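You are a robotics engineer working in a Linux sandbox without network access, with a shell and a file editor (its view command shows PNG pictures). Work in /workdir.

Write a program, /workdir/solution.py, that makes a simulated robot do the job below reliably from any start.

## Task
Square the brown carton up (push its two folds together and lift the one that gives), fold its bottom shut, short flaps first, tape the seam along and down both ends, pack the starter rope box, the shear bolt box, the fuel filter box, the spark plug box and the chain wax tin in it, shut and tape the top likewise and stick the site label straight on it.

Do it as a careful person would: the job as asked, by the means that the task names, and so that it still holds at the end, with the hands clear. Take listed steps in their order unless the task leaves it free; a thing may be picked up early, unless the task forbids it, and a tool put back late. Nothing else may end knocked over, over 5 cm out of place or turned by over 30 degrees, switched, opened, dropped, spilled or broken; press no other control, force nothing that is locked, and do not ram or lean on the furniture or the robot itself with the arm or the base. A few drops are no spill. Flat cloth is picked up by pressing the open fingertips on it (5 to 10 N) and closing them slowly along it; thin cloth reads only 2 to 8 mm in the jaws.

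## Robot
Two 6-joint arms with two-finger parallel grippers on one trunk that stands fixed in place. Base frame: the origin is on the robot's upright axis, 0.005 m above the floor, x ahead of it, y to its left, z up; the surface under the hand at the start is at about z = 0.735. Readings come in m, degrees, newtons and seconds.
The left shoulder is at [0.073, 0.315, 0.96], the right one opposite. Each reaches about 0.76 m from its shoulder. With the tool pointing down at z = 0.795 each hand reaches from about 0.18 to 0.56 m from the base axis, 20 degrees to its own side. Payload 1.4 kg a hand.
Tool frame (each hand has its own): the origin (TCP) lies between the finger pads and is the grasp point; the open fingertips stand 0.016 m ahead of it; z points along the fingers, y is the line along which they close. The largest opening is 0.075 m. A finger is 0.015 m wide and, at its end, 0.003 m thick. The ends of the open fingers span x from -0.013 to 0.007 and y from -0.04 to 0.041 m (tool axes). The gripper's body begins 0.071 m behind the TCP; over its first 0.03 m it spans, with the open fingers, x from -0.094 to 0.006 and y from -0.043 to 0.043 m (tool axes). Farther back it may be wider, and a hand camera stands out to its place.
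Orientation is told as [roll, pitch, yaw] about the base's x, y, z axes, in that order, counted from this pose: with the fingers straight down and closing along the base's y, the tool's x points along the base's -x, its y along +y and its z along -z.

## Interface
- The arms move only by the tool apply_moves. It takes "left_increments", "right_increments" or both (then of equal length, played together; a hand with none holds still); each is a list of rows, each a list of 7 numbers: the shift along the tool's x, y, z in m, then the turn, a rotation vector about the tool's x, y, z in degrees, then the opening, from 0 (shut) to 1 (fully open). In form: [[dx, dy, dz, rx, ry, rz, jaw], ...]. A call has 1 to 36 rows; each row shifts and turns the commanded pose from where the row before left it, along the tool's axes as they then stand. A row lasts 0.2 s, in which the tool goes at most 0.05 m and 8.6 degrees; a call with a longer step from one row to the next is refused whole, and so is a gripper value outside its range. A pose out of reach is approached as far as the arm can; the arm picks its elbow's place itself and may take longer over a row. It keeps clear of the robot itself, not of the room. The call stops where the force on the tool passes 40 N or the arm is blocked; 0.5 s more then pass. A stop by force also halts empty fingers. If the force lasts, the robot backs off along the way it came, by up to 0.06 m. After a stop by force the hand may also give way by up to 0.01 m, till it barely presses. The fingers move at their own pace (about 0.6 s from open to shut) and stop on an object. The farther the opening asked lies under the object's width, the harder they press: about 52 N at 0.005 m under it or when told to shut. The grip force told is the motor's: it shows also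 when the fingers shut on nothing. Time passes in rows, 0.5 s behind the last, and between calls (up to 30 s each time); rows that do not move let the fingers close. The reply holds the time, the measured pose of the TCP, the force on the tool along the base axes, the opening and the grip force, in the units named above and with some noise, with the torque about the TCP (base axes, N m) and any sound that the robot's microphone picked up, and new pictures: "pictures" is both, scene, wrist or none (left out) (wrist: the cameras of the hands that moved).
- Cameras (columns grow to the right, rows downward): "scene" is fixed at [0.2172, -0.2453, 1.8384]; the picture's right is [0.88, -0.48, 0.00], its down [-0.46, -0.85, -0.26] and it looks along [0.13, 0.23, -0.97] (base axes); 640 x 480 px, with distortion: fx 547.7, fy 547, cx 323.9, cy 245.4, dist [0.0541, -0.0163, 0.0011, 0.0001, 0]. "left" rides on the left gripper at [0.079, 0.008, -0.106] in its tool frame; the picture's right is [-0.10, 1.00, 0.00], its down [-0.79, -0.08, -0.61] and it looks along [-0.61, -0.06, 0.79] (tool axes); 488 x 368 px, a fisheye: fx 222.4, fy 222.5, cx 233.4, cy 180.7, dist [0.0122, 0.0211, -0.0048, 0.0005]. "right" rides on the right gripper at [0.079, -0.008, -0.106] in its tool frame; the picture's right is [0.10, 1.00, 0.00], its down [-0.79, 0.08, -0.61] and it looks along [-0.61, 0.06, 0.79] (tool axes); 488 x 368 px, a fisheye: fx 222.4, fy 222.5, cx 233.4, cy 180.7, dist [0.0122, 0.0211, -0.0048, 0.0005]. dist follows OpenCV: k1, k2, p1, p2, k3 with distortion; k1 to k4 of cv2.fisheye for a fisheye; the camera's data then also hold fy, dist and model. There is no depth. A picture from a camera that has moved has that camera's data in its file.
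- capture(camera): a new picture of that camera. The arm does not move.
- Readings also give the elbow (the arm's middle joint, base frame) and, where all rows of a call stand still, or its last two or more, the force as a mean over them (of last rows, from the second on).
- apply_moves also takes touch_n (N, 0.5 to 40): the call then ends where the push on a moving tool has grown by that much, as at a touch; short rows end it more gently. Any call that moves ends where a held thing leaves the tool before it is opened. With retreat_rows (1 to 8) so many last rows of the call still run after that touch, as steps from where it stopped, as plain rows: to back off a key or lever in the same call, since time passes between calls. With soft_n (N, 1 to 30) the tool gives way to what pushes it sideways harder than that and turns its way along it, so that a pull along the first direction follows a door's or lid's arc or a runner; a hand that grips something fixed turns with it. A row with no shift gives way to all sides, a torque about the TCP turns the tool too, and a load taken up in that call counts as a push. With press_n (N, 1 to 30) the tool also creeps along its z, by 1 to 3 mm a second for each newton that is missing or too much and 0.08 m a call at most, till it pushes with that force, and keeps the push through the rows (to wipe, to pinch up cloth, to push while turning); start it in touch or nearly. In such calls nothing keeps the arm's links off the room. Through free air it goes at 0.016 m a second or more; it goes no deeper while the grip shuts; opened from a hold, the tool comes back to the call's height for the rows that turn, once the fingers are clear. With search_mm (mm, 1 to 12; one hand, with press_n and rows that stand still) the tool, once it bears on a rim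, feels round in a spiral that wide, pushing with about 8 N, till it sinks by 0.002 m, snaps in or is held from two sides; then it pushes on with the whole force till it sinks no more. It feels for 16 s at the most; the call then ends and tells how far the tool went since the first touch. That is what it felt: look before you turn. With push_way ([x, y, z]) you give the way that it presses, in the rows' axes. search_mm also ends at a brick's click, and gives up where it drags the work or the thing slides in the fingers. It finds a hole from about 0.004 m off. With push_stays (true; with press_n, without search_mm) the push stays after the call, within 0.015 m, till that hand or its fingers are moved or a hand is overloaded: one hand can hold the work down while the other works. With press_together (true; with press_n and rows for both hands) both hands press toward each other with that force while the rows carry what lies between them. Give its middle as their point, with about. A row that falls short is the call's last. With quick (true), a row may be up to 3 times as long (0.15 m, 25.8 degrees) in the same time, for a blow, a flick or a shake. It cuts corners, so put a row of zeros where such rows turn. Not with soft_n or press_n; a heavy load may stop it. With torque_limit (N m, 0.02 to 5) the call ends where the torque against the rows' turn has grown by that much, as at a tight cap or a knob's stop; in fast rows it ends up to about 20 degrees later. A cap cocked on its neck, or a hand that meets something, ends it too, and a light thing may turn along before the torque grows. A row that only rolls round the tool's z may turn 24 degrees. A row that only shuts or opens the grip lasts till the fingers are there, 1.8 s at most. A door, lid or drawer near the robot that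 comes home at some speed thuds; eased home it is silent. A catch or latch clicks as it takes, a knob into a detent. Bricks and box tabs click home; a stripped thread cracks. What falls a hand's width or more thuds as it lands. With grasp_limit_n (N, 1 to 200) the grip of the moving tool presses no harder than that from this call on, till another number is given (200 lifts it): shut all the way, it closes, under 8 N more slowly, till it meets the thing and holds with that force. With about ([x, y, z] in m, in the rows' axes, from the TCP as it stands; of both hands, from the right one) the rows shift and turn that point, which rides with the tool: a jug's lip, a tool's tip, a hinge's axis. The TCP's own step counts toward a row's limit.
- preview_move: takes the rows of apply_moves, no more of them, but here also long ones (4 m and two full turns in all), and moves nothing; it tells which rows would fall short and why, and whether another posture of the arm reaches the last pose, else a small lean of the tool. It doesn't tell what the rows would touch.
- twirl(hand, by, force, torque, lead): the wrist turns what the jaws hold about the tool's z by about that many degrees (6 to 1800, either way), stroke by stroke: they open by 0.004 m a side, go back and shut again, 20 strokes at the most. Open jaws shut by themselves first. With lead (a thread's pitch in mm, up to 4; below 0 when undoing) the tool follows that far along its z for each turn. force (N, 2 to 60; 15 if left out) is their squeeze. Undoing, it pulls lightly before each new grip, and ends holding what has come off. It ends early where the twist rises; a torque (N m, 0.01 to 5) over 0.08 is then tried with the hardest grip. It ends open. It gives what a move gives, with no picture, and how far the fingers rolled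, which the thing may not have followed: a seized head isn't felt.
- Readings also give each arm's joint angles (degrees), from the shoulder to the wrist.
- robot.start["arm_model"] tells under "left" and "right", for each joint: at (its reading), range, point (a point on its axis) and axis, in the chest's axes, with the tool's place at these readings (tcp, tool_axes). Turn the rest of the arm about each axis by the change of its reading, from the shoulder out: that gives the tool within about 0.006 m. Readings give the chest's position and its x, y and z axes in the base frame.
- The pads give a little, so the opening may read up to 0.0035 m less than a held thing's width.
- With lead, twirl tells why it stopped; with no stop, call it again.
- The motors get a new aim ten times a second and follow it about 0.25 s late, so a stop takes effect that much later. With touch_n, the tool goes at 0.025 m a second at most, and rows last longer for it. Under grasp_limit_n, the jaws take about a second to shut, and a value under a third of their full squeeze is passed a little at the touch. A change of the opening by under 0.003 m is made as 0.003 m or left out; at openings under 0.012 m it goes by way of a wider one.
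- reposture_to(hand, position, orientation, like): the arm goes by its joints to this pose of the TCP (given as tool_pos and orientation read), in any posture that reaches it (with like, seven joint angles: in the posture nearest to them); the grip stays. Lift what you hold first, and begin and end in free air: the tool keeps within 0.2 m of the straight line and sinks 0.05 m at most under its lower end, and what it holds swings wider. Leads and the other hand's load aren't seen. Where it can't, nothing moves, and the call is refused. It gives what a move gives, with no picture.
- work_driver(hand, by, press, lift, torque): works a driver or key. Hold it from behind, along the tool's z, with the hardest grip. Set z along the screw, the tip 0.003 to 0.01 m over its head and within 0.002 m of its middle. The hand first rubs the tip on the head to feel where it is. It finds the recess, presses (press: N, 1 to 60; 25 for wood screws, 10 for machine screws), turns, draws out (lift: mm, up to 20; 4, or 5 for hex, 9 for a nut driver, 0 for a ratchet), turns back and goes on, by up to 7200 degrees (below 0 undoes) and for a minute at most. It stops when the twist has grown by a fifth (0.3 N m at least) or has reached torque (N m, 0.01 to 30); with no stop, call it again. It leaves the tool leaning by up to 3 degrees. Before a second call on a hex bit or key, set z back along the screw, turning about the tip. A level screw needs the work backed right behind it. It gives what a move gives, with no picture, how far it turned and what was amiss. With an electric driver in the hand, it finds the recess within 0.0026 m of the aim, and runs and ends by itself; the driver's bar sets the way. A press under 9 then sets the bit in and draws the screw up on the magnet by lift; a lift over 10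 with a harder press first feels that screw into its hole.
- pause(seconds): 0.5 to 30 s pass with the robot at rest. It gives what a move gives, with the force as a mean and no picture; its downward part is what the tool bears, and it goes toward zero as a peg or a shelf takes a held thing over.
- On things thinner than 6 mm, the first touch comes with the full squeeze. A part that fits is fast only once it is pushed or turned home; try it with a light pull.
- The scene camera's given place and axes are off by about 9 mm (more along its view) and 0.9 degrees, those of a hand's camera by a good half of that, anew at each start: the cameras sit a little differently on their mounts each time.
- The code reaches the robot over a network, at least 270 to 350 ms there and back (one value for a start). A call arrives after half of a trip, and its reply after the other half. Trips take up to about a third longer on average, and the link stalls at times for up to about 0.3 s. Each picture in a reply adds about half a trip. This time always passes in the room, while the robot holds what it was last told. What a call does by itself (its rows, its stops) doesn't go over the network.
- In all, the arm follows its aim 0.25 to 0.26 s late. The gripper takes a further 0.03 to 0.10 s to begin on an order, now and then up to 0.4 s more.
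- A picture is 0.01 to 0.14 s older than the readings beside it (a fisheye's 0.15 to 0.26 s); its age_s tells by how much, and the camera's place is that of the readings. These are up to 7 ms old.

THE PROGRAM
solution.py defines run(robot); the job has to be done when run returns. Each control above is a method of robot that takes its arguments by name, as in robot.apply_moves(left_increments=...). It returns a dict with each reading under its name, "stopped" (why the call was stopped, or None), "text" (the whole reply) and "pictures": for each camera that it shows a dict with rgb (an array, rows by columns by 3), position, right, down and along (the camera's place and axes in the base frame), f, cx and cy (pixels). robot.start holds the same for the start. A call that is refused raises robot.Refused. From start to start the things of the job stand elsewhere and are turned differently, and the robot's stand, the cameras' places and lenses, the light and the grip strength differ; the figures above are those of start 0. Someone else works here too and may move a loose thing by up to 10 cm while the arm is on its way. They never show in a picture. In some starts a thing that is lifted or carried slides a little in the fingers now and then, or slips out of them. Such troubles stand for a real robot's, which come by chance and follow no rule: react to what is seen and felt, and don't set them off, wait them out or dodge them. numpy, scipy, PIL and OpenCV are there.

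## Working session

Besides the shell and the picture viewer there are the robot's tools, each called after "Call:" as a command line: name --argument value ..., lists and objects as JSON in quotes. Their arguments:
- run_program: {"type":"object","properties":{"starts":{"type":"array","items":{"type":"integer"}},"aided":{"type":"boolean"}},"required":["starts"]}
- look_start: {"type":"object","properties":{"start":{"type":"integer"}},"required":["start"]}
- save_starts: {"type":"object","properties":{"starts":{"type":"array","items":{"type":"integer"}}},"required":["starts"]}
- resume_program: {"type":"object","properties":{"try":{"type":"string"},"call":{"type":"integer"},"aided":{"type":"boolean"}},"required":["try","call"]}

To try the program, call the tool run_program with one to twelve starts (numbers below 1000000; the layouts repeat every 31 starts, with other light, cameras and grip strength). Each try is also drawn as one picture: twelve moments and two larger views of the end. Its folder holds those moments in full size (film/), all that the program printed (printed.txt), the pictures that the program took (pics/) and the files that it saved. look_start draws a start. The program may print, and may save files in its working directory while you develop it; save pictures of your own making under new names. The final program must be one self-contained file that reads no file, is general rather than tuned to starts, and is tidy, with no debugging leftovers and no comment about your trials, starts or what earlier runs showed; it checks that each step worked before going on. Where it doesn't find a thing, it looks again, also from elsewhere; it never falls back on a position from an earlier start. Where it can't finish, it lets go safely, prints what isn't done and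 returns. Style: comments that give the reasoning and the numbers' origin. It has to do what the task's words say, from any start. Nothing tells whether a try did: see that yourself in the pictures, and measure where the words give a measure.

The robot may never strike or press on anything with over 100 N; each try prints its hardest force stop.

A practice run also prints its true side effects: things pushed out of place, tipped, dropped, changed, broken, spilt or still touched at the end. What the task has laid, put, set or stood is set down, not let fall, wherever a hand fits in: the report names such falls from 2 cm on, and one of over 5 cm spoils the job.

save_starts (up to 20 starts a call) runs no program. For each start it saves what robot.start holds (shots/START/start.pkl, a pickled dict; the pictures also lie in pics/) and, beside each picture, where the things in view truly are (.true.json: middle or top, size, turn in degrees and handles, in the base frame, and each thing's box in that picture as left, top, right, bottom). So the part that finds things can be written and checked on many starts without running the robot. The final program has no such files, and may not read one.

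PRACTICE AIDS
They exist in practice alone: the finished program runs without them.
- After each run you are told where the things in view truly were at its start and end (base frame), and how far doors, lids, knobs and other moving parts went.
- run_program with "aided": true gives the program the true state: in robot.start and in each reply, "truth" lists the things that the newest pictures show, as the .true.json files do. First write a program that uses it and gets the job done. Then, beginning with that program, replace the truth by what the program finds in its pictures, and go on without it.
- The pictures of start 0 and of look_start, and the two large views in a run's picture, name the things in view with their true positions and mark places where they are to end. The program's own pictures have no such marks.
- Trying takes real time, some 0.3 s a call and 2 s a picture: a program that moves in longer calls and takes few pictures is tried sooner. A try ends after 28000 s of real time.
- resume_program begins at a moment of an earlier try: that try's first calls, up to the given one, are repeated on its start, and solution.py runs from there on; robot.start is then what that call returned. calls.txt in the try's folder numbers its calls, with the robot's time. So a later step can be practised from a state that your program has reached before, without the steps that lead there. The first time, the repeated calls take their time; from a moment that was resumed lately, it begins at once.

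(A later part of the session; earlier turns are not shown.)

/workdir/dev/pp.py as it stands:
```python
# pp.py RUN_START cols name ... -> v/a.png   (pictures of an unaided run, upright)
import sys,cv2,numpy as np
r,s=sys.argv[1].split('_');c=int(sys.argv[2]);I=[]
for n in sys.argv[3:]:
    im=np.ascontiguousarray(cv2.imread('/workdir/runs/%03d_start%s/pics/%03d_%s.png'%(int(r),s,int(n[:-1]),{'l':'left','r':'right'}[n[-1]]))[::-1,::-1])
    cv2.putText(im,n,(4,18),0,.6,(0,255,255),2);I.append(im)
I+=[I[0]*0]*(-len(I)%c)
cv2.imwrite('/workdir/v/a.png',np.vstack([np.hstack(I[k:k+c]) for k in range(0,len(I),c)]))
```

Call:
run_program --starts '[234,235,236,237,238,239,240,241,242,243,244,245]'

```text
start 234: the program ran to its end; ended at 1229 s after 361 calls; force stops 0; side effects: none; picture: runs/169_start234/film.png
truly, at the start (base frame, m): brown carton middle [0.386, 0.044, 0.734], turned -58.0 degrees; starter rope box middle [0.351, 0.402, 0.744], turned 107.0 degrees; brown carton inside top [0.348, 0.02, 0.81], turned -58.0 degrees; shear bolt box middle [0.248, 0.402, 0.747], turned 173.0 degrees; fuel filter box middle [0.374, 0.268, 0.751], turned -139.0 degrees; spark plug box middle [0.559, 0.404, 0.745], turned 85.0 degrees; chain wax tin middle [0.591, -0.493, 0.749], turned -145.0 degrees; site label middle [0.516, 0.252, 0.807], turned -85.0 degrees; brown carton left bottom flap middle [0.295, 0.028, 0.74], turned to 0.0 degrees (shut 90.0, open 0.0); brown carton front bottom flap middle [0.311, -0.003, 0.734], turned to 0.0 degrees (shut 90.0, open 0.0); brown carton left wall middle [0.367, 0.074, 0.74], turned to 2.0 degrees (shut 90.0, open 0.0); brown carton back bottom flap middle [0.391, -0.13, 0.743], turned to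 0.0 degrees (shut 90.0, open 0.0); brown carton right bottom flap middle [0.413, -0.157, 0.736], turned to -0.0 degrees (shut 90.0, open 0.0); brown carton back wall middle [0.466, -0.082, 0.743], turned to 178.0 degrees (shut 90.0, open 0.0); brown carton left top flap middle [0.439, 0.119, 0.74], turned to 0.0 degrees (shut 90.0, open 0.0); brown carton front top flap middle [0.461, 0.092, 0.734], turned to 0.0 degrees (shut 90.0, open 0.0)
truly, at the end (base frame, m): brown carton middle [0.466, -0.115, 0.784], turned -161.0 degrees; site label middle [0.467, -0.002, 0.837], turned -71.0 degrees
truly, parts that move: brown carton left bottom flap turns from 90 (shut) to 0 (open) degrees: 0 at the start, 0 to 165.7 on the way, 89.7 at the end; brown carton front bottom flap turns from 90 (shut) to 0 (open) degrees: 0 at the start, -1.5 to 90.5 on the way, 90 at the end; brown carton left wall turns from 90 (shut) to 0 (open) degrees: 2 at the start, 2 to 135 on the way, 92 at the end; brown carton back bottom flap turns from 90 (shut) to 0 (open) degrees: 0 at the start, -5.5 to 90.6 on the way, 90 at the end; brown carton right bottom flap turns from 90 (shut) to 0 (open) degrees: -0 at the start, -0.1 to 158.5 on the way, 89.7 at the end; brown carton back wall turns from 90 (shut) to 0 (open) degrees: 178 at the start, 45 to 178 on the way, 88 at the end; brown carton left top flap turns from 90 (shut) to 0 (open) degrees: 0 at the start, 0 to 158.8 on the way, 94.7 at the end; brown carton front top flap turns from 90 (shut) to 0 (open) degrees: 0 at the start, -0.9 to 90.5 on the way, 90.4 at the end
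Once more, since a move ended early (stopped in row 9 (left hand): the held thing left the tool; the commanded pose is now the measured one).

start 235: the program ran to its end; ended at 1276 s after 384 calls; force stops 0; side effects: none; picture: runs/169_start235/film.png
truly, at the start (base frame, m): brown carton middle [0.49, -0.012, 0.739], turned -85.0 degrees; starter rope box middle [0.561, 0.432, 0.749], turned -79.0 degrees; brown carton inside top [0.445, -0.016, 0.816], turned -85.0 degrees; shear bolt box middle [0.567, 0.287, 0.752], turned -4.0 degrees; fuel filter box middle [0.536, 0.176, 0.756], turned -33.0 degrees; spark plug box middle [0.43, 0.26, 0.75], turned -112.0 degrees; chain wax tin middle [0.37, -0.476, 0.755], turned -65.0 degrees; site label middle [0.687, 0.193, 0.813], turned -103.0 degrees; brown carton back bottom flap middle [0.414, -0.169, 0.748], turned to 0.0 degrees (shut 90.0, open 0.0); brown carton front bottom flap middle [0.401, -0.02, 0.739], turned to 0.0 degrees (shut 90.0, open 0.0); brown carton left bottom flap middle [0.402, 0.016, 0.746], turned to 0.0 degrees (shut 90.0, open 0.0); brown carton back wall middle [0.502, -0.161, 0.748], turned to 178.0 degrees (shut 90.0, open 0.0); brown carton left wall middle [0.487, 0.023, 0.746], turned to 2.0 degrees (shut 90.0, open 0.0); brown carton back top flap middle [0.591, -0.154, 0.748], turned to 0.0 degrees (shut 90.0, open 0.0); brown carton front top flap middle [0.578, -0.005, 0.739], turned to 0.0 degrees (shut 90.0, open 0.0); brown carton left top flap middle [0.572, 0.03, 0.746], turned to 0.0 degrees (shut 90.0, open 0.0)
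truly, at the end (base frame, m): brown carton middle [0.458, -0.02, 0.79], turned 8.0 degrees; site label middle [0.487, -0.063, 0.842], turned -82.0 degrees; red tape gun middle [0.57, -0.349, 0.766], turned -6.0 degrees
truly, parts that move: brown carton back bottom flap turns from 90 (shut) to 0 (open) degrees: 0 at the start, -6 to 90.6 on the way, 90 at the end; brown carton front bottom flap turns from 90 (shut) to 0 (open) degrees: 0 at the start, 0 to 90.6 on the way, 90 at the end; brown carton left bottom flap turns from 90 (shut) to 0 (open) degrees: 0 at the start, 0 to 159.4 on the way, 89.7 at the end; brown carton back wall turns from 90 (shut) to 0 (open) degrees: 178 at the start, 45 to 178 on the way, 89 at the end; brown carton left wall turns from 90 (shut) to 0 (open) degrees: 2 at the start, 2 to 135 on the way, 91 at the end; brown carton back top flap turns from 90 (shut) to 0 (open) degrees: 0 at the start, -0.8 to 90.5 on the way, 90.4 at the end; brown carton front top flap turns from 90 (shut) to 0 (open) degrees: 0 at the start, -0.8 to 90.7 on the way, 90.6 at the end; brown carton left top flap turns from 90 (shut) to 0 (open) degrees: 0 at the start, 0 to 156.6 on the way, 94.1 at the end
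Once more, since a move ended early (stopped in row 5 (left hand): the held thing left the tool; the commanded pose is now the measured one).
Once more, since a move ended early (stopped in row 1 (left hand): the held thing left the tool; the commanded pose is now the measured one).

start 236: the program ran to its end; ended at 1134 s after 340 calls; force stops 0; side effects: none; picture: runs/169_start236/film.png
truly, at the start (base frame, m): brown carton middle [0.451, -0.023, 0.739], turned -77.0 degrees; starter rope box middle [0.335, 0.308, 0.749], turned -179.0 degrees; brown carton inside top [0.407, -0.034, 0.815], turned -77.0 degrees; shear bolt box middle [0.319, 0.231, 0.752], turned -178.0 degrees; fuel filter box middle [0.379, 0.147, 0.756], turned 32.0 degrees; spark plug box middle [0.408, 0.471, 0.75], turned -130.0 degrees; chain wax tin middle [0.397, -0.584, 0.754], turned -109.0 degrees; site label middle [0.523, 0.267, 0.812], turned -91.0 degrees; red tape gun middle [0.454, -0.376, 0.766], turned -6.0 degrees; brown carton right bottom flap middle [0.411, -0.223, 0.741], turned to -0.0 degrees (shut 90.0, open 0.0); brown carton back bottom flap middle [0.399, -0.19, 0.748], turned to 0.0 degrees (shut 90.0, open 0.0); brown carton back wall middle [0.485, -0.169, 0.748], turned to 178.0 degrees (shut 90.0, open 0.0); label feeder middle [0.549, 0.266, 0.774], turned -91.0 degrees; brown carton back top flap middle [0.572, -0.149, 0.748], turned to 0.0 degrees (shut 90.0, open 0.0)
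truly, at the end (base frame, m): brown carton middle [0.42, 0.006, 0.789], turned 15.0 degrees; site label middle [0.461, -0.03, 0.842], turned -75.0 degrees; red tape gun middle [0.452, -0.374, 0.766], turned -6.0 degrees
truly, parts that move: brown carton right bottom flap turns from 90 (shut) to 0 (open) degrees: -0 at the start, -0 to 162.4 on the way, 89.7 at the end; brown carton back bottom flap turns from 90 (shut) to 0 (open) degrees: 0 at the start, -7.3 to 90.5 on the way, 90 at the end; brown carton back wall turns from 90 (shut) to 0 (open) degrees: 178 at the start, 45 to 178 on the way, 87.6 at the end; brown carton back top flap turns from 90 (shut) to 0 (open) degrees: 0 at the start, -1.5 to 90.5 on the way, 90.4 at the end; brown carton front bottom flap turns from 90 (shut) to 0 (open) degrees: 0 at the start, -1.5 to 90.5 on the way, 90 at the end; brown carton left wall turns from 90 (shut) to 0 (open) degrees: 2 at the start, 2 to 135 on the way, 92.4 at the end; brown carton left bottom flap turns from 90 (shut) to 0 (open) degrees: 0 at the start, 0 to 162.3 on the way, 89.7 at the end; brown carton right wall turns from 90 (shut) to 0 (open) degrees: 2 at the start, 2 to 135 on the way, 92.4 at the end

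start 237: the program ran to its end; ended at 1300 s after 375 calls; force stops 0; side effects: none; picture: runs/169_start237/film.png
truly, at the start (base frame, m): brown carton middle [0.407, -0.016, 0.75], turned -91.0 degrees; starter rope box middle [0.445, 0.27, 0.76], turned 92.0 degrees; brown carton inside top [0.363, -0.015, 0.827], turned -91.0 degrees; shear bolt box middle [0.314, 0.344, 0.763], turned -160.0 degrees; fuel filter box middle [0.381, 0.162, 0.767], turned -12.0 degrees; spark plug box middle [0.392, 0.389, 0.761], turned 100.0 degrees; chain wax tin middle [0.289, -0.526, 0.766], turned -5.0 degrees; site label middle [0.517, 0.196, 0.823], turned -91.0 degrees; brown carton back bottom flap middle [0.315, -0.164, 0.759], turned to 0.0 degrees (shut 90.0, open 0.0); brown carton right bottom flap middle [0.318, -0.199, 0.753], turned to -0.0 degrees (shut 90.0, open 0.0); brown carton back wall middle [0.404, -0.166, 0.759], turned to 178.0 degrees (shut 90.0, open 0.0); brown carton front bottom flap middle [0.319, -0.014, 0.75], turned to 0.0 degrees (shut 90.0, open 0.0); brown carton right wall middle [0.403, -0.202, 0.753], turned to 2.0 degrees (shut 90.0, open 0.0); brown carton left bottom flap middle [0.323, 0.021, 0.756], turned to 0.0 degrees (shut 90.0, open 0.0); brown carton left wall middle [0.408, 0.019, 0.756], turned to 2.0 degrees (shut 90.0, open 0.0); brown carton back top flap middle [0.493, -0.168, 0.759], turned to 0.0 degrees (shut 90.0, open 0.0)
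truly, at the end (base frame, m): brown carton middle [0.414, 0.029, 0.801], turned 15.0 degrees; site label middle [0.458, -0.005, 0.853], turned -76.0 degrees; red tape gun middle [0.42, -0.381, 0.777], turned 5.0 degrees
truly, parts that move: brown carton back bottom flap turns from 90 (shut) to 0 (open) degrees: 0 at the start, -6.7 to 90.5 on the way, 90 at the end; brown carton right bottom flap turns from 90 (shut) to 0 (open) degrees: -0 at the start, -0 to 159.4 on the way, 91.8 at the end; brown carton back wall turns from 90 (shut) to 0 (open) degrees: 178 at the start, 45 to 178 on the way, 88.2 at the end; brown carton front bottom flap turns from 90 (shut) to 0 (open) degrees: 0 at the start, -1.5 to 90.5 on the way, 90 at the end; brown carton right wall turns from 90 (shut) to 0 (open) degrees: 2 at the start, 2 to 135 on the way, 91.8 at the end; brown carton left bottom flap turns from 90 (shut) to 0 (open) degrees: 0 at the start, 0 to 161.5 on the way, 89.7 at the end; brown carton left wall turns from 90 (shut) to 0 (open) degrees: 2 at the start, 2 to 135 on the way, 91.8 at the end; brown carton back top flap turns from 90 (shut) to 0 (open) degrees: 0 at the start, -1 to 90.4 on the way, 90.3 at the end
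Once more, since the strip of tape sounded short.

start 238: the program ran to its end; ended at 1140 s after 338 calls; force stops 0; side effects: none; picture: runs/169_start238/film.png
truly, at the start (base frame, m): brown carton middle [0.414, 0.099, 0.745], turned -87.0 degrees; starter rope box middle [0.269, 0.406, 0.755], turned 83.0 degrees; brown carton inside top [0.369, 0.097, 0.822], turned -87.0 degrees; shear bolt box middle [0.507, 0.437, 0.758], turned -169.0 degrees; fuel filter box middle [0.357, 0.497, 0.762], turned -39.0 degrees; spark plug box middle [0.328, 0.258, 0.756], turned 148.0 degrees; chain wax tin middle [0.352, -0.437, 0.761], turned 63.0 degrees; site label middle [0.508, 0.319, 0.819], turned -87.0 degrees; red tape gun middle [0.456, -0.268, 0.772], turned 9.0 degrees; brown carton left bottom flap middle [0.327, 0.13, 0.752], turned to 0.0 degrees (shut 90.0, open 0.0); label feeder middle [0.534, 0.32, 0.781], turned -87.0 degrees; brown carton left wall middle [0.412, 0.134, 0.752], turned to 2.0 degrees (shut 90.0, open 0.0); brown carton front bottom flap middle [0.325, 0.094, 0.745], turned to 0.0 degrees (shut 90.0, open 0.0); brown carton left top flap middle [0.497, 0.138, 0.752], turned to 0.0 degrees (shut 90.0, open 0.0); brown carton right bottom flap middle [0.339, -0.09, 0.748], turned to -0.0 degrees (shut 90.0, open 0.0); brown carton front top flap middle [0.503, 0.103, 0.745], turned to 0.0 degrees (shut 90.0, open 0.0)
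truly, at the end (base frame, m): brown carton middle [0.433, 0.024, 0.796], turned 15.0 degrees; site label middle [0.461, -0.015, 0.848], turned -75.0 degrees; label feeder middle [0.533, 0.32, 0.781], turned -87.0 degrees
truly, parts that move: brown carton left bottom flap turns from 90 (shut) to 0 (open) degrees: 0 at the start, 0 to 159.5 on the way, 89.7 at the end; brown carton left wall turns from 90 (shut) to 0 (open) degrees: 2 at the start, 2 to 135 on the way, 89.5 at the end; brown carton front bottom flap turns from 90 (shut) to 0 (open) degrees: 0 at the start, -1.5 to 90.7 on the way, 90 at the end; brown carton left top flap turns from 90 (shut) to 0 (open) degrees: 0 at the start, -1.5 to 158.9 on the way, 94.8 at the end; brown carton right bottom flap turns from 90 (shut) to 0 (open) degrees: -0 at the start, -0 to 161.8 on the way, 89.7 at the end; brown carton front top flap turns from 90 (shut) to 0 (open) degrees: 0 at the start, 0 to 90.6 on the way, 90.6 at the end; brown carton right wall turns from 90 (shut) to 0 (open) degrees: 2 at the start, 2 to 135 on the way, 89.5 at the end; brown carton back bottom flap turns from 90 (shut) to 0 (open) degrees: 0 at the start, -8.7 to 90.7 on the way, 90 at the end
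Once more, since the chain wax tin is not where the hands expect it.

start 239: the program ran to its end; ended at 1220 s after 355 calls; force stops 0; side effects: none; picture: runs/169_start239/film.png
truly, at the start (base frame, m): brown carton middle [0.404, 0.123, 0.735], turned -80.0 degrees; starter rope box middle [0.397, 0.52, 0.745], turned 33.0 degrees; brown carton inside top [0.36, 0.115, 0.812], turned -80.0 degrees; shear bolt box middle [0.255, 0.499, 0.748], turned 77.0 degrees; fuel filter box middle [0.373, 0.346, 0.752], turned -56.0 degrees; spark plug box middle [0.239, 0.3, 0.746], turned 38.0 degrees; chain wax tin middle [0.385, -0.442, 0.751], turned 67.0 degrees; site label middle [0.47, 0.353, 0.808], turned -80.0 degrees; label feeder middle [0.495, 0.358, 0.771], turned -80.0 degrees; brown carton left wall middle [0.398, 0.157, 0.741], turned to 2.0 degrees (shut 90.0, open 0.0); red tape gun middle [0.492, -0.236, 0.762], turned 16.0 degrees; brown carton left bottom flap middle [0.314, 0.143, 0.741], turned to 0.0 degrees (shut 90.0, open 0.0); brown carton left top flap middle [0.481, 0.172, 0.741], turned to 0.0 degrees (shut 90.0, open 0.0); brown carton front bottom flap middle [0.317, 0.107, 0.735], turned to 0.0 degrees (shut 90.0, open 0.0); brown carton front top flap middle [0.491, 0.139, 0.735], turned to 0.0 degrees (shut 90.0, open 0.0); brown carton right bottom flap middle [0.353, -0.074, 0.738], turned to -0.0 degrees (shut 90.0, open 0.0)
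truly, at the end (base frame, m): brown carton middle [0.43, 0.054, 0.786], turned 21.0 degrees; site label middle [0.442, 0.008, 0.838], turned -69.0 degrees; label feeder middle [0.495, 0.358, 0.771], turned -80.0 degrees
truly, parts that move: brown carton left wall turns from 90 (shut) to 0 (open) degrees: 2 at the start, 2 to 135 on the way, 90.8 at the end; brown carton left bottom flap turns from 90 (shut) to 0 (open) degrees: 0 at the start, 0 to 163.5 on the way, 89.7 at the end; brown carton left top flap turns from 90 (shut) to 0 (open) degrees: 0 at the start, -2.4 to 162.8 on the way, 97 at the end; brown carton front bottom flap turns from 90 (shut) to 0 (open) degrees: 0 at the start, -1.5 to 90.7 on the way, 90 at the end; brown carton front top flap turns from 90 (shut) to 0 (open) degrees: 0 at the start, 0 to 90.6 on the way, 90.5 at the end; brown carton right bottom flap turns from 90 (shut) to 0 (open) degrees: -0 at the start, -0 to 158.5 on the way, 89.7 at the end; brown carton back bottom flap turns from 90 (shut) to 0 (open) degrees: 0 at the start, -7.4 to 90.8 on the way, 90 at the end; brown carton right wall turns from 90 (shut) to 0 (open) degrees: 2 at the start, 2 to 135 on the way, 90.8 at the end
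Once more, since a move ended early (stopped in row 4 (left hand): the held thing left the tool; the commanded pose is now the measured one).

start 240: the program ran to its end; ended at 1407 s after 435 calls; force stops 0; side effects: none; picture: runs/169_start240/film.png
truly, at the start (base frame, m): brown carton middle [0.483, 0.14, 0.737], turned -73.0 degrees; starter rope box middle [0.429, 0.503, 0.747], turned -89.0 degrees; brown carton inside top [0.441, 0.127, 0.813], turned -73.0 degrees; shear bolt box middle [0.327, 0.407, 0.75], turned -21.0 degrees; fuel filter box middle [0.315, 0.534, 0.754], turned 159.0 degrees; spark plug box middle [0.45, 0.334, 0.748], turned 94.0 degrees; chain wax tin middle [0.453, -0.39, 0.752], turned 28.0 degrees; site label middle [0.569, 0.393, 0.81], turned -75.0 degrees; brown carton back bottom flap middle [0.441, -0.029, 0.746], turned to 0.0 degrees (shut 90.0, open 0.0); brown carton front bottom flap middle [0.398, 0.114, 0.737], turned to 0.0 degrees (shut 90.0, open 0.0); brown carton left bottom flap middle [0.392, 0.149, 0.743], turned to 0.0 degrees (shut 90.0, open 0.0); brown carton back wall middle [0.526, -0.004, 0.746], turned to 178.0 degrees (shut 90.0, open 0.0); brown carton left wall middle [0.473, 0.173, 0.743], turned to 2.0 degrees (shut 90.0, open 0.0); brown carton back top flap middle [0.611, 0.021, 0.746], turned to 0.0 degrees (shut 90.0, open 0.0); red tape gun middle [0.554, -0.216, 0.764], turned 21.0 degrees; brown carton front top flap middle [0.568, 0.165, 0.737], turned to 0.0 degrees (shut 90.0, open 0.0)
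truly, at the end (base frame, m): brown carton middle [0.42, 0.05, 0.787], turned 20.0 degrees; site label middle [0.47, 0.017, 0.84], turned -71.0 degrees; label feeder middle [0.594, 0.4, 0.772], turned -75.0 degrees
truly, parts that move: brown carton back bottom flap turns from 90 (shut) to 0 (open) degrees: 0 at the start, -8.1 to 90.5 on the way, 90 at the end; brown carton front bottom flap turns from 90 (shut) to 0 (open) degrees: 0 at the start, -1.5 to 90.6 on the way, 90 at the end; brown carton left bottom flap turns from 90 (shut) to 0 (open) degrees: 0 at the start, 0 to 159.9 on the way, 89.7 at the end; brown carton back wall turns from 90 (shut) to 0 (open) degrees: 178 at the start, 45 to 178 on the way, 88.4 at the end; brown carton left wall turns from 90 (shut) to 0 (open) degrees: 2 at the start, 2 to 135 on the way, 91.6 at the end; brown carton back top flap turns from 90 (shut) to 0 (open) degrees: 0 at the start, -1.5 to 90.5 on the way, 90.4 at the end; brown carton front top flap turns from 90 (shut) to 0 (open) degrees: 0 at the start, -1.4 to 90.4 on the way, 90.4 at the end; brown carton left top flap turns from 90 (shut) to 0 (open) degrees: 0 at the start, 0 to 157.4 on the way, 93.7 at the end
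Once more, since the strip of tape sounded short.
Once more, since the tape has not caught on the carton.
Once more, since the tape has not caught on the carton.
Once more, since the tape has not caught on the carton.
Once more, since the grasp missed the spark plug box.
Once more, since the spark plug box is not where the hands expect it.

start 241: the program ran to its end; ended at 1114 s after 339 calls; force stops 1, the hardest at 40 N; side effects: none; picture: runs/169_start241/film.png
truly, at the start (base frame, m): starter rope box middle [0.526, 0.468, 0.761], turned 4.0 degrees; brown carton inside top [0.492, 0.072, 0.827], turned -80.0 degrees; shear bolt box middle [0.417, 0.456, 0.764], turned -79.0 degrees; fuel filter box middle [0.527, 0.23, 0.768], turned 7.0 degrees; spark plug box middle [0.387, 0.22, 0.762], turned -153.0 degrees; chain wax tin middle [0.555, -0.491, 0.766], turned 137.0 degrees; site label middle [0.601, 0.31, 0.824], turned -80.0 degrees; brown carton left bottom flap middle [0.446, 0.099, 0.757], turned to 0.0 degrees (shut 90.0, open 0.0); brown carton back bottom flap middle [0.474, -0.083, 0.76], turned to 0.0 degrees (shut 90.0, open 0.0); brown carton front bottom flap middle [0.448, 0.064, 0.751], turned to 0.0 degrees (shut 90.0, open 0.0); brown carton right bottom flap middle [0.484, -0.117, 0.753], turned to -0.0 degrees (shut 90.0, open 0.0); brown carton left wall middle [0.529, 0.114, 0.757], turned to 2.0 degrees (shut 90.0, open 0.0); brown carton back wall middle [0.562, -0.068, 0.76], turned to 178.0 degrees (shut 90.0, open 0.0); brown carton right wall middle [0.568, -0.103, 0.753], turned to 2.0 degrees (shut 90.0, open 0.0); label feeder middle [0.627, 0.314, 0.786], turned -80.0 degrees; brown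 carton left top flap middle [0.613, 0.129, 0.757], turned to 0.0 degrees (shut 90.0, open 0.0)
truly, at the end (base frame, m): brown carton middle [0.509, -0.057, 0.801], turned 9.0 degrees; fuel filter box middle [0.505, -0.08, 0.773], turned -171.0 degrees; chain wax tin middle [0.534, -0.124, 0.797], turned -27.0 degrees; site label middle [0.601, 0.31, 0.824], turned -80.0 degrees
truly, parts that move: brown carton left bottom flap turns from 90 (shut) to 0 (open) degrees: 0 at the start, 0 to 161 on the way, 89.7 at the end; brown carton back bottom flap turns from 90 (shut) to 0 (open) degrees: 0 at the start, -5.1 to 90.5 on the way, 90 at the end; brown carton front bottom flap turns from 90 (shut) to 0 (open) degrees: 0 at the start, -1.5 to 90.5 on the way, 90 at the end; brown carton right bottom flap turns from 90 (shut) to 0 (open) degrees: -0 at the start, -0 to 157.1 on the way, 89.8 at the end; brown carton left wall turns from 90 (shut) to 0 (open) degrees: 2 at the start, 2 to 135 on the way, 89.6 at the end; brown carton back wall turns from 90 (shut) to 0 (open) degrees: 178 at the start, 45 to 178 on the way, 90.4 at the end; brown carton right wall turns from 90 (shut) to 0 (open) degrees: 2 at the start, 2 to 135 on the way, 89.6 at the end; brown carton left top flap turns from 90 (shut) to 0 (open) degrees: 0 at the start, 0 to 151.7 on the way, 89.8 at the end
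Once more, since the starter rope box is not where the hands expect it.
Once more, since a flap still stands.
Once more, since a flap still stands.
Once more, since a flap still stands.
Once more, since a move ended early (stopped in row 25 (left hand): the force on the tool passed its limit at 40 N (the readings are from after the stop); the commanded pose is now the measured one).
Once more, since a flap still stands.
Giving up, since a flap still stands. Not done: fold the top's long flaps; tape the top; put the tape gun back; lay the label on; press it down; take the hands away

start 242: the program ran to its end; ended at 1244 s after 372 calls; force stops 0; side effects: none; picture: runs/169_start242/film.png
truly, at the start (base frame, m): brown carton middle [0.511, 0.018, 0.742], turned -93.0 degrees; starter rope box middle [0.446, 0.268, 0.752], turned 147.0 degrees; brown carton inside top [0.466, 0.02, 0.819], turned -93.0 degrees; shear bolt box middle [0.385, 0.442, 0.755], turned -2.0 degrees; fuel filter box middle [0.579, 0.41, 0.759], turned 22.0 degrees; spark plug box middle [0.352, 0.252, 0.753], turned 113.0 degrees; chain wax tin middle [0.388, -0.487, 0.758], turned -16.0 degrees; site label middle [0.603, 0.276, 0.815], turned -94.0 degrees; red tape gun middle [0.506, -0.342, 0.769], turned 7.0 degrees; brown carton right bottom flap middle [0.417, -0.163, 0.745], turned to -0.0 degrees (shut 90.0, open 0.0); brown carton back bottom flap middle [0.415, -0.128, 0.751], turned to 0.0 degrees (shut 90.0, open 0.0); brown carton back wall middle [0.503, -0.132, 0.751], turned to 178.0 degrees (shut 90.0, open 0.0)
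truly, at the end (base frame, m): brown carton middle [0.419, 0.026, 0.793], turned 20.0 degrees; site label middle [0.468, -0.002, 0.845], turned -70.0 degrees; red tape gun middle [0.506, -0.34, 0.769], turned 7.0 degrees
truly, parts that move: brown carton right bottom flap turns from 90 (shut) to 0 (open) degrees: -0 at the start, -0 to 159.7 on the way, 89.7 at the end; brown carton back bottom flap turns from 90 (shut) to 0 (open) degrees: 0 at the start, -7.2 to 90.7 on the way, 90 at the end; brown carton back wall turns from 90 (shut) to 0 (open) degrees: 178 at the start, 45 to 178 on the way, 89.8 at the end; brown carton left bottom flap turns from 90 (shut) to 0 (open) degrees: 0 at the start, 0 to 161 on the way, 89.7 at the end; brown carton back top flap turns from 90 (shut) to 0 (open) degrees: 0 at the start, -0.2 to 90.8 on the way, 90.7 at the end; brown carton left wall turns from 90 (shut) to 0 (open) degrees: 2 at the start, 2 to 135 on the way, 90.2 at the end; brown carton front bottom flap turns from 90 (shut) to 0 (open) degrees: 0 at the start, -1.5 to 90.8 on the way, 90 at the end; brown carton right wall turns from 90 (shut) to 0 (open) degrees: 2 at the start, 2 to 135 on the way, 90.2 at the end
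Once more, since the strip of tape sounded short.
Once more, since the grasp missed the fuel filter box.
Once more, since the fuel filter box is not where the hands expect it.

start 243: the program ran to its end; ended at 1228 s after 352 calls; force stops 0; side effects: none; picture: runs/169_start243/film.png
truly, at the start (base frame, m): starter rope box middle [0.337, 0.183, 0.757], turned -147.0 degrees; brown carton inside top [0.456, -0.007, 0.824], turned -70.0 degrees; shear bolt box middle [0.427, 0.394, 0.76], turned 136.0 degrees; fuel filter box middle [0.286, 0.36, 0.764], turned -176.0 degrees; spark plug box middle [0.312, 0.065, 0.758], turned 103.0 degrees; chain wax tin middle [0.608, -0.568, 0.763], turned -179.0 degrees; site label middle [0.465, 0.257, 0.821], turned -105.0 degrees; brown carton front bottom flap middle [0.414, -0.022, 0.747], turned to 0.0 degrees (shut 90.0, open 0.0); brown carton left bottom flap middle [0.406, 0.012, 0.754], turned to 0.0 degrees (shut 90.0, open 0.0); brown carton back bottom flap middle [0.466, -0.163, 0.756], turned to 0.0 degrees (shut 90.0, open 0.0); brown carton right bottom flap middle [0.482, -0.195, 0.75], turned to -0.0 degrees (shut 90.0, open 0.0); label feeder middle [0.49, 0.25, 0.783], turned -105.0 degrees; brown carton left wall middle [0.485, 0.041, 0.754], turned to 2.0 degrees (shut 90.0, open 0.0); brown carton back wall middle [0.55, -0.132, 0.756], turned to 178.0 degrees (shut 90.0, open 0.0); brown carton right wall middle [0.562, -0.165, 0.75], turned to 2.0 degrees (shut 90.0, open 0.0); brown carton left top flap middle [0.565, 0.071, 0.754], turned to 0.0 degrees (shut 90.0, open 0.0)
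truly, at the end (base frame, m): brown carton middle [0.453, -0.045, 0.798], turned 4.0 degrees; site label middle [0.459, -0.09, 0.85], turned -84.0 degrees; red tape gun middle [0.558, -0.376, 0.774], turned 1.0 degrees
truly, parts that move: brown carton front bottom flap turns from 90 (shut) to 0 (open) degrees: 0 at the start, -1.5 to 90.7 on the way, 90 at the end; brown carton left bottom flap turns from 90 (shut) to 0 (open) degrees: 0 at the start, 0 to 163.5 on the way, 89.7 at the end; brown carton back bottom flap turns from 90 (shut) to 0 (open) degrees: 0 at the start, -5.7 to 90.7 on the way, 90 at the end; brown carton right bottom flap turns from 90 (shut) to 0 (open) degrees: -0 at the start, -0 to 159.1 on the way, 89.7 at the end; brown carton left wall turns from 90 (shut) to 0 (open) degrees: 2 at the start, 2 to 135 on the way, 90.9 at the end; brown carton back wall turns from 90 (shut) to 0 (open) degrees: 178 at the start, 45 to 178 on the way, 89.1 at the end; brown carton right wall turns from 90 (shut) to 0 (open) degrees: 2 at the start, 2 to 135 on the way, 90.9 at the end; brown carton left top flap turns from 90 (shut) to 0 (open) degrees: 0 at the start, -0.7 to 153.5 on the way, 95.3 at the end
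Once more, since a flap did not give.

start 244: the program ran to its end; ended at 1276 s after 381 calls; force stops 0; side effects: none; picture: runs/169_start244/film.png
truly, at the start (base frame, m): starter rope box middle [0.53, 0.295, 0.742], turned -68.0 degrees; brown carton inside top [0.478, 0.047, 0.809], turned -84.0 degrees; shear bolt box middle [0.501, 0.492, 0.745], turned 57.0 degrees; fuel filter box middle [0.413, 0.349, 0.749], turned -27.0 degrees; spark plug box middle [0.375, 0.026, 0.743], turned 103.0 degrees; chain wax tin middle [0.483, -0.448, 0.748], turned -67.0 degrees; site label middle [0.669, 0.297, 0.806], turned -93.0 degrees; brown carton left bottom flap middle [0.434, 0.078, 0.739], turned to 0.0 degrees (shut 90.0, open 0.0); brown carton back bottom flap middle [0.449, -0.106, 0.741], turned to 0.0 degrees (shut 90.0, open 0.0); brown carton right bottom flap middle [0.457, -0.141, 0.735], turned to -0.0 degrees (shut 90.0, open 0.0); brown carton front bottom flap middle [0.434, 0.043, 0.732], turned to 0.0 degrees (shut 90.0, open 0.0); brown carton left wall middle [0.518, 0.087, 0.739], turned to 2.0 degrees (shut 90.0, open 0.0); brown carton back wall middle [0.538, -0.097, 0.741], turned to 178.0 degrees (shut 90.0, open 0.0); brown carton right wall middle [0.542, -0.132, 0.735], turned to 2.0 degrees (shut 90.0, open 0.0); brown carton left top flap middle [0.603, 0.096, 0.739], turned to 0.0 degrees (shut 90.0, open 0.0); brown carton front top flap middle [0.61, 0.061, 0.732], turned to 0.0 degrees (shut 90.0, open 0.0)
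truly, at the end (base frame, m): brown carton middle [0.491, -0.172, 0.783], turned -172.0 degrees; site label middle [0.48, -0.064, 0.835], turned -82.0 degrees
truly, parts that move: brown carton left bottom flap turns from 90 (shut) to 0 (open) degrees: 0 at the start, 0 to 162.2 on the way, 92.8 at the end; brown carton back bottom flap turns from 90 (shut) to 0 (open) degrees: 0 at the start, -5.6 to 90.5 on the way, 90 at the end; brown carton right bottom flap turns from 90 (shut) to 0 (open) degrees: -0 at the start, -0 to 157 on the way, 89.7 at the end; brown carton front bottom flap turns from 90 (shut) to 0 (open) degrees: 0 at the start, -1.5 to 90.5 on the way, 90 at the end; brown carton left wall turns from 90 (shut) to 0 (open) degrees: 2 at the start, 2 to 135 on the way, 92.4 at the end; brown carton back wall turns from 90 (shut) to 0 (open) degrees: 178 at the start, 45 to 178 on the way, 87.6 at the end; brown carton right wall turns from 90 (shut) to 0 (open) degrees: 2 at the start, 2 to 135 on the way, 92.4 at the end; brown carton left top flap turns from 90 (shut) to 0 (open) degrees: 0 at the start, 0 to 160.2 on the way, 95.7 at the end
Once more, since the grasp missed the starter rope box.
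Once more, since the starter rope box is not where the hands expect it.

start 245: the program ran to its end; ended at 608 s after 156 calls; force stops 0; side effects: none; picture: runs/169_start245/film.png
truly, at the start (base frame, m): brown carton middle [0.412, 0.14, 0.749], turned -54.0 degrees; starter rope box middle [0.528, 0.552, 0.759], turned 134.0 degrees; brown carton inside top [0.376, 0.114, 0.826], turned -54.0 degrees; shear bolt box middle [0.381, 0.544, 0.762], turned -89.0 degrees; fuel filter box middle [0.373, 0.354, 0.766], turned -62.0 degrees; spark plug box middle [0.281, 0.342, 0.76], turned 90.0 degrees; chain wax tin middle [0.511, -0.364, 0.765], turned -34.0 degrees; site label middle [0.499, 0.384, 0.823], turned -76.0 degrees; brown carton front bottom flap middle [0.341, 0.088, 0.749], turned to 0.0 degrees (shut 90.0, open 0.0); brown carton left bottom flap middle [0.323, 0.118, 0.756], turned to 0.0 degrees (shut 90.0, open 0.0); brown carton back bottom flap middle [0.429, -0.033, 0.758], turned to 0.0 degrees (shut 90.0, open 0.0); brown carton left wall middle [0.391, 0.169, 0.756], turned to 2.0 degrees (shut 90.0, open 0.0); brown carton back wall middle [0.501, 0.019, 0.758], turned to 178.0 degrees (shut 90.0, open 0.0); label feeder middle [0.525, 0.39, 0.785], turned -76.0 degrees; brown carton left top flap middle [0.46, 0.219, 0.756], turned to 0.0 degrees (shut 90.0, open 0.0); brown carton front top flap middle [0.484, 0.193, 0.749], turned to 0.0 degrees (shut 90.0, open 0.0)
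truly, at the end (base frame, m): brown carton middle [0.408, 0.004, 0.874], turned -170.0 degrees; starter rope box middle [0.528, 0.552, 0.759], turned 134.0 degrees; brown carton inside top [0.421, -0.072, 0.919], turned -170.0 degrees; shear bolt box middle [0.381, 0.544, 0.762], turned -89.0 degrees; fuel filter box middle [0.328, 0.453, 0.766], turned 174.0 degrees; spark plug box middle [0.281, 0.342, 0.76], turned 90.0 degrees; chain wax tin middle [0.511, -0.364, 0.765], turned -34.0 degrees; site label middle [0.499, 0.384, 0.823], turned -76.0 degrees; label feeder middle [0.525, 0.39, 0.785], turned -76.0 degrees
truly, parts that move: brown carton front bottom flap turns from 90 (shut) to 0 (open) degrees: 0 at the start, -1.5 to 90.7 on the way, 90.6 at the end; brown carton left bottom flap turns from 90 (shut) to 0 (open) degrees: 0 at the start, 0 to 160.4 on the way, 95.8 at the end; brown carton back bottom flap turns from 90 (shut) to 0 (open) degrees: 0 at the start, -12.2 to 90.6 on the way, 90.5 at the end; brown carton left wall turns from 90 (shut) to 0 (open) degrees: 2 at the start, 2 to 135 on the way, 91.4 at the end; brown carton back wall turns from 90 (shut) to 0 (open) degrees: 178 at the start, 45 to 178 on the way, 88.6 at the end; brown carton left top flap turns from 90 (shut) to 0 (open) degrees: 0 at the start, 0 to 1.2 on the way, 1.1 at the end; brown carton front top flap turns from 90 (shut) to 0 (open) degrees: 0 at the start, 0 to 1.5 on the way, 0.3 at the end; brown carton right bottom flap turns from 90 (shut) to 0 (open) degrees: -0 at the start, -1 to 161 on the way, 97.4 at the end
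Once more, since the right arm finds no free way.
Once more, since the right arm finds no free way.
Once more, since the right arm finds no free way.
Once more, since the right arm finds no free way.
Once more, since the right arm finds no free way.
Giving up, since the right arm finds no free way. Not done: lay the tape gun down; turn the carton over; pack the starter rope box; pack the shear bolt box; pack the fuel filter box; pack the spark plug box; pack the chain wax tin; fold the top's short flaps; fold the top's long flaps; tape the top; put the tape gun back; lay the label on; press it down; take the hands away
```

```bash
cd /workdir && cp solution.py /tmp/final_169.py && cat src/k_flaps.py && ls runs/169_start241/pics | grep png | tail -50 | tr '\n' ' '
```

```text
# ---------------------------------------------------------------- folding the flaps

WAY_BACK = 6  # so many of a path's last aims let the flap rise again
HALF_FOLDED = 48  # where a flap comes to rest that has been pushed level


def hinge_of(top, flap, arm):
    """The frame in the hinge of a flap that is on an arm's side; odd ones are short."""
    return top @ (shift(0, arm.side * LONG / 2, -CARD) if flap % 2 else shift(y=arm.side * SHORT / 2))


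def fold_stages(flap):
    """The flap's angle, the push (a crease takes about 1.8 N m a metre), and how far the fingertip
    is out and up from where it pushes."""
    push = 4.5 if flap % 2 else 7
    return [(0, 0, 0.012, 0.06), (0, 0, 0.012, 0), (0, 0, 0, 0), (4, push / 2, 0, 0),
            *((angle, push, 0, 0) for angle in range(15, 91, 15)), (91, 1.3 * push, 0, 0),
            (75, push / 3, 0, 0), (60, 0, 0, 0), (45, 0, 0, 0), (35, 0, 0.004, 0), (25, 0, 0.012, 0),
            (15, 0, 0.012, 0.06)]


def folding_paths(top, flap, arm):
    for pitch, lean in itertools.product((15, 28, 3), (30, 40)):
        yield abs(pitch - 15) / 1e4 + (lean - 30) / 3000, [
            astride(hinge_of(top, flap, arm), arm, apply(turn(X, angle), [0, CARD + out, 0.056]) + up * Z,
                    (push * cos(angle), push * sin(max(angle, 20))), pitch, lean, 0.036)
            for angle, push, out, up in fold_stages(flap)]


def backing_paths(top, flap, arm, folded):
    """The other hand takes the push: low on its own flap, or on the wall once that flap is folded."""
    height, rise, gap, leans = (-0.014, 1, OPENING, (48, 57)) if folded else (0.02, 1.5, 0.05, (20, 28))
    for pitch, lean in itertools.product((15, 28, 3), leans):
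        yield abs(pitch - 15) / 1e4 + (lean - leans[0]) / 3000, [
            astride(hinge_of(top, flap, arm), arm, np.array([0, CARD + out, height + rise * up]),
                    (push * cos(angle), 0), pitch, lean, gap) for angle, push, out, up in fold_stages(flap)]


def overfolding_paths(top, arm):
    """Bent right down into the carton, the short flaps spring back to level. The fingers are shut
    and have their straight side toward the hinge."""
    for yaw in (90, 82, 74):
        def at(angle, force, out=0.0):
            pitch = np.interp(angle, [61, 90, 140, 155], [46, 36, 23, 16])
            flap = hinge_of(top, 1, arm) @ turn(X, arm.side * angle)
            tip = apply(flap, [0, arm.side * (CARD + out + 0.0075 * abs(cos(pitch + angle))), 0.054])
            return Aim(hand(tip, yaw_of(top) - arm.side * yaw, pitch), 0, -arm.side * force * flap[:3, 1])
        yield (90 - yaw) / 3000, [
            at(35, 0, 0.06), at(42, 0), at(55, 2), *(at(angle, 4.5) for angle in (70, 85, 100, 120, 140, 155)),
            at(140, 1), at(120, 0), at(100, 0), at(75, 0), at(50, 0, 0.03), at(35, 0, 0.06)]


def unbending_paths(top, side):
    """A hand pinches a long flap and bends it outward. It presses down, or the carton would tip."""
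    hinge = top @ shift(y=side * SHORT / 2)
    for cost, (above, grasp, *_) in turning_paths([top], [side]):
        def at(angle, press):
            return Aim(hinge @ turn(X, -side * angle) @ inv(hinge) @ grasp.pose, 0,
                       top[:3, :3] @ [0, -side * angle / 10, -press], apply(inv(grasp.pose), hinge[:3, 3]))
        yield cost, [above, grasp, at(0, 10), *[at(20, 10)] * 10, at(0, 0), *[grasp] * 3, above]


def flap_needs(bench, height, short):
    """The left flap goes first."""
    top = placed(0, 0, height, 90 * short)
    return [Need(arm, list(paths)) for arm in bench.arms for paths in
            [folding_paths(top, short, arm), backing_paths(top, short, arm, arm is bench.left),
             overfolding_paths(top, arm)][:2 + short]]


def push_flaps(bench, paths_for, flaps, angle):
    """Follow paths after which some flaps should rest at an angle. Held down for some seconds, a
    crease springs back less. Returns views of the carton."""
    carton = bench.carton
    paths = bench.reach_for_carton(paths_for, "fold the flaps")
    bench.move({arm: path[:-WAY_BACK] for arm, path in paths.items()}, speed=0.055, rest=25)
    LOG('  folded', STATE(bench), TRUE())
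    short_by = max(arm.miss[2] for arm in paths)
    bench.move({arm: path[-WAY_BACK:] for arm, path in paths.items()}, speed=0.06)
    if short_by > 0.025:
        raise Failed("a flap did not give")
    carton.flaps[flaps] = angle
    views = bench.views_of(carton.body[:3, 3], bench.arms)
    bench.find(carton, views)
    return views


def unbend(bench, side):
    """A long flap that leans in by as little as 5 degrees bars the short ones with its edges."""
    carton = bench.carton
    arm = bench.left if carton.pose[1, 3] > 0 else bench.right
    bring(bench, CROSSWISE, [Need(arm, list(unbending_paths(inv(ahead(carton.pose)) @ carton.top, side)))])
    paths = bench.reach_for_carton(lambda _: unbending_paths(carton.top, side), "bend a long flap back", [arm])
    bench.move({arm: pinch_flap(bench, arm, paths[arm], 200)}, speed=0.06)
    LOG('  unbent', side, TRUE())
    carton.flaps[1 + side] = 0


def fold_flaps(bench):
    """Push the flaps on both sides level, one after the other: pushed at once, only the weaker of
    them would give. Returns their numbers."""
    carton = bench.carton
    flaps = [(round(yaw_of(inv(carton.pose) @ ahead(carton.pose)) / 90) + 1 + arm.side) % 4 for arm in bench.arms]
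    for worker, flap in zip(bench.arms, flaps):
        def paths_for(arm):
            top = ahead(carton.top)
            return (folding_paths(top, flap, arm) if arm is worker else
                    backing_paths(top, flap, arm, carton.flaps[flap ^ 2] > HALF_FOLDED / 2))
        if carton.flaps[flap] < HALF_FOLDED - 12:
            views = push_flaps(bench, paths_for, flap, HALF_FOLDED)
            unfolded = carton.at(carton.pose)
            unfolded.flaps[flap] = 0
            stands = coloured(views, "card", *(apply(carton.pose, each.faces) for each in (unfolded, carton)))
            LOG('  stands', stands)
            if stands > 0.3 or carton.flaps[flap] < HALF_FOLDED / 3:
                carton.become(unfolded)
                if flap % 2 and carton.flaps[[0, 2]].max() > 2:
                    unbend(bench, 1 if carton.flaps[2] > carton.flaps[0] else -1)
                raise Failed("a flap still stands")
    return flaps
279_left.png 282_left.png 282_right.png 287_left.png 287_right.png 289_right.png 297_left.png 297_right.png 298_right.png 301_right.png 303_left.png 303_right.png 309_left.png 309_right.png 311_left.png 311_right.png 316_left.png 316_right.png 318_left.png 318_right.png 324_left.png 324_right.png 327_left.png 327_right.png 332_left.png 332_right.png 335_left.png 335_right.png 340_left.png 340_right.png 344_left.png 344_right.png 350_left.png 350_right.png 354_left.png 354_right.png 359_left.png 359_right.png 363_left.png 363_right.png 365_left.png 365_right.png 373_left.png 373_right.png 379_left.png 379_right.png 383_left.png 383_right.png 389_left.png 389_right.png 
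```

View /workdir/runs/169_start241/film.png

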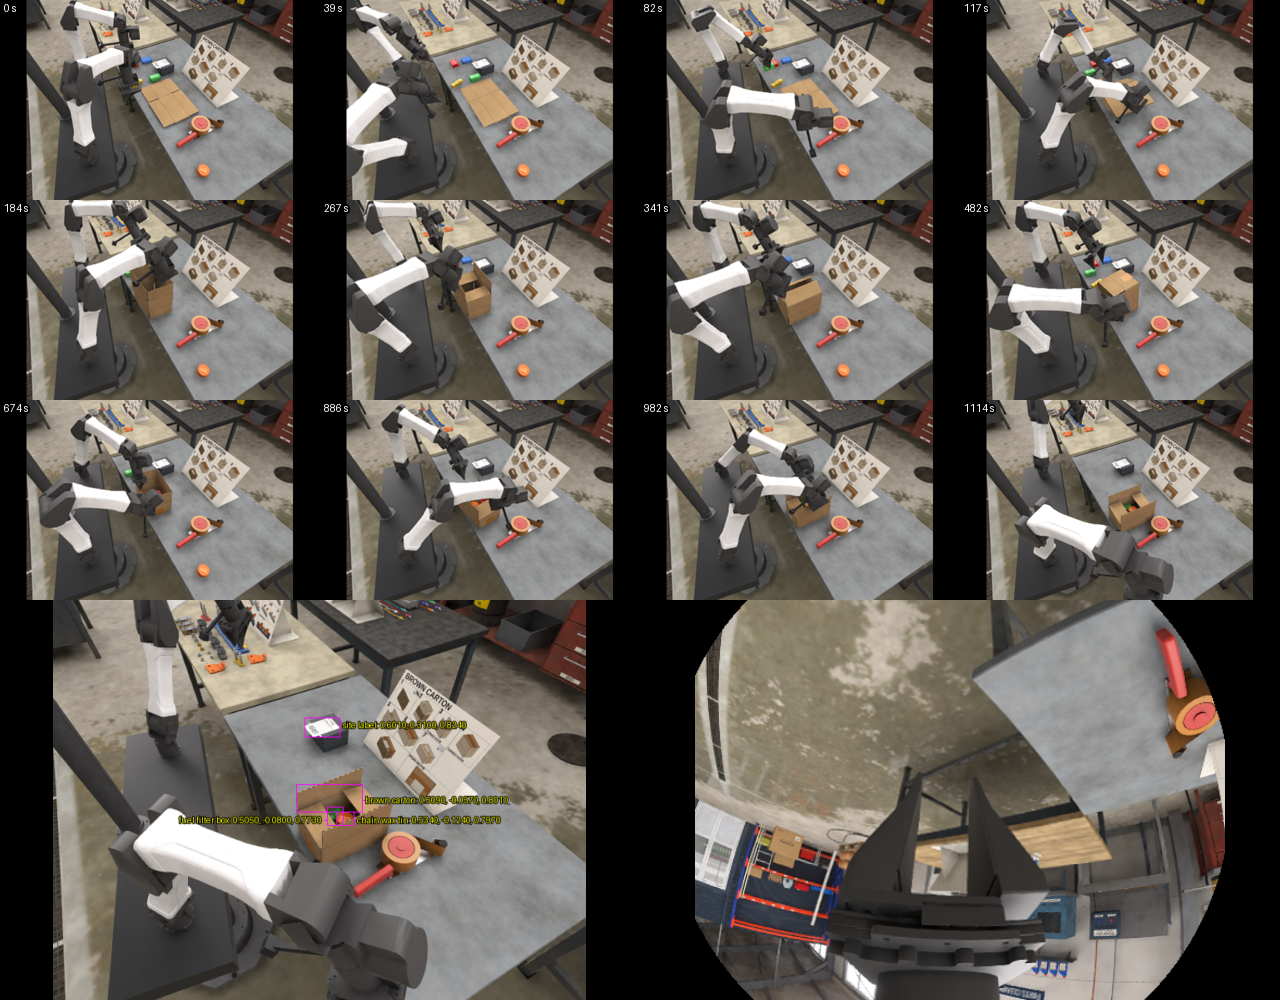

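```bash
cd /workdir && python3 dev/pp.py 169_241 4 327l 327r 332l 332r 335l 335r 340l 340r 344l 344r 350l 350r
```

```text
(no output)
```

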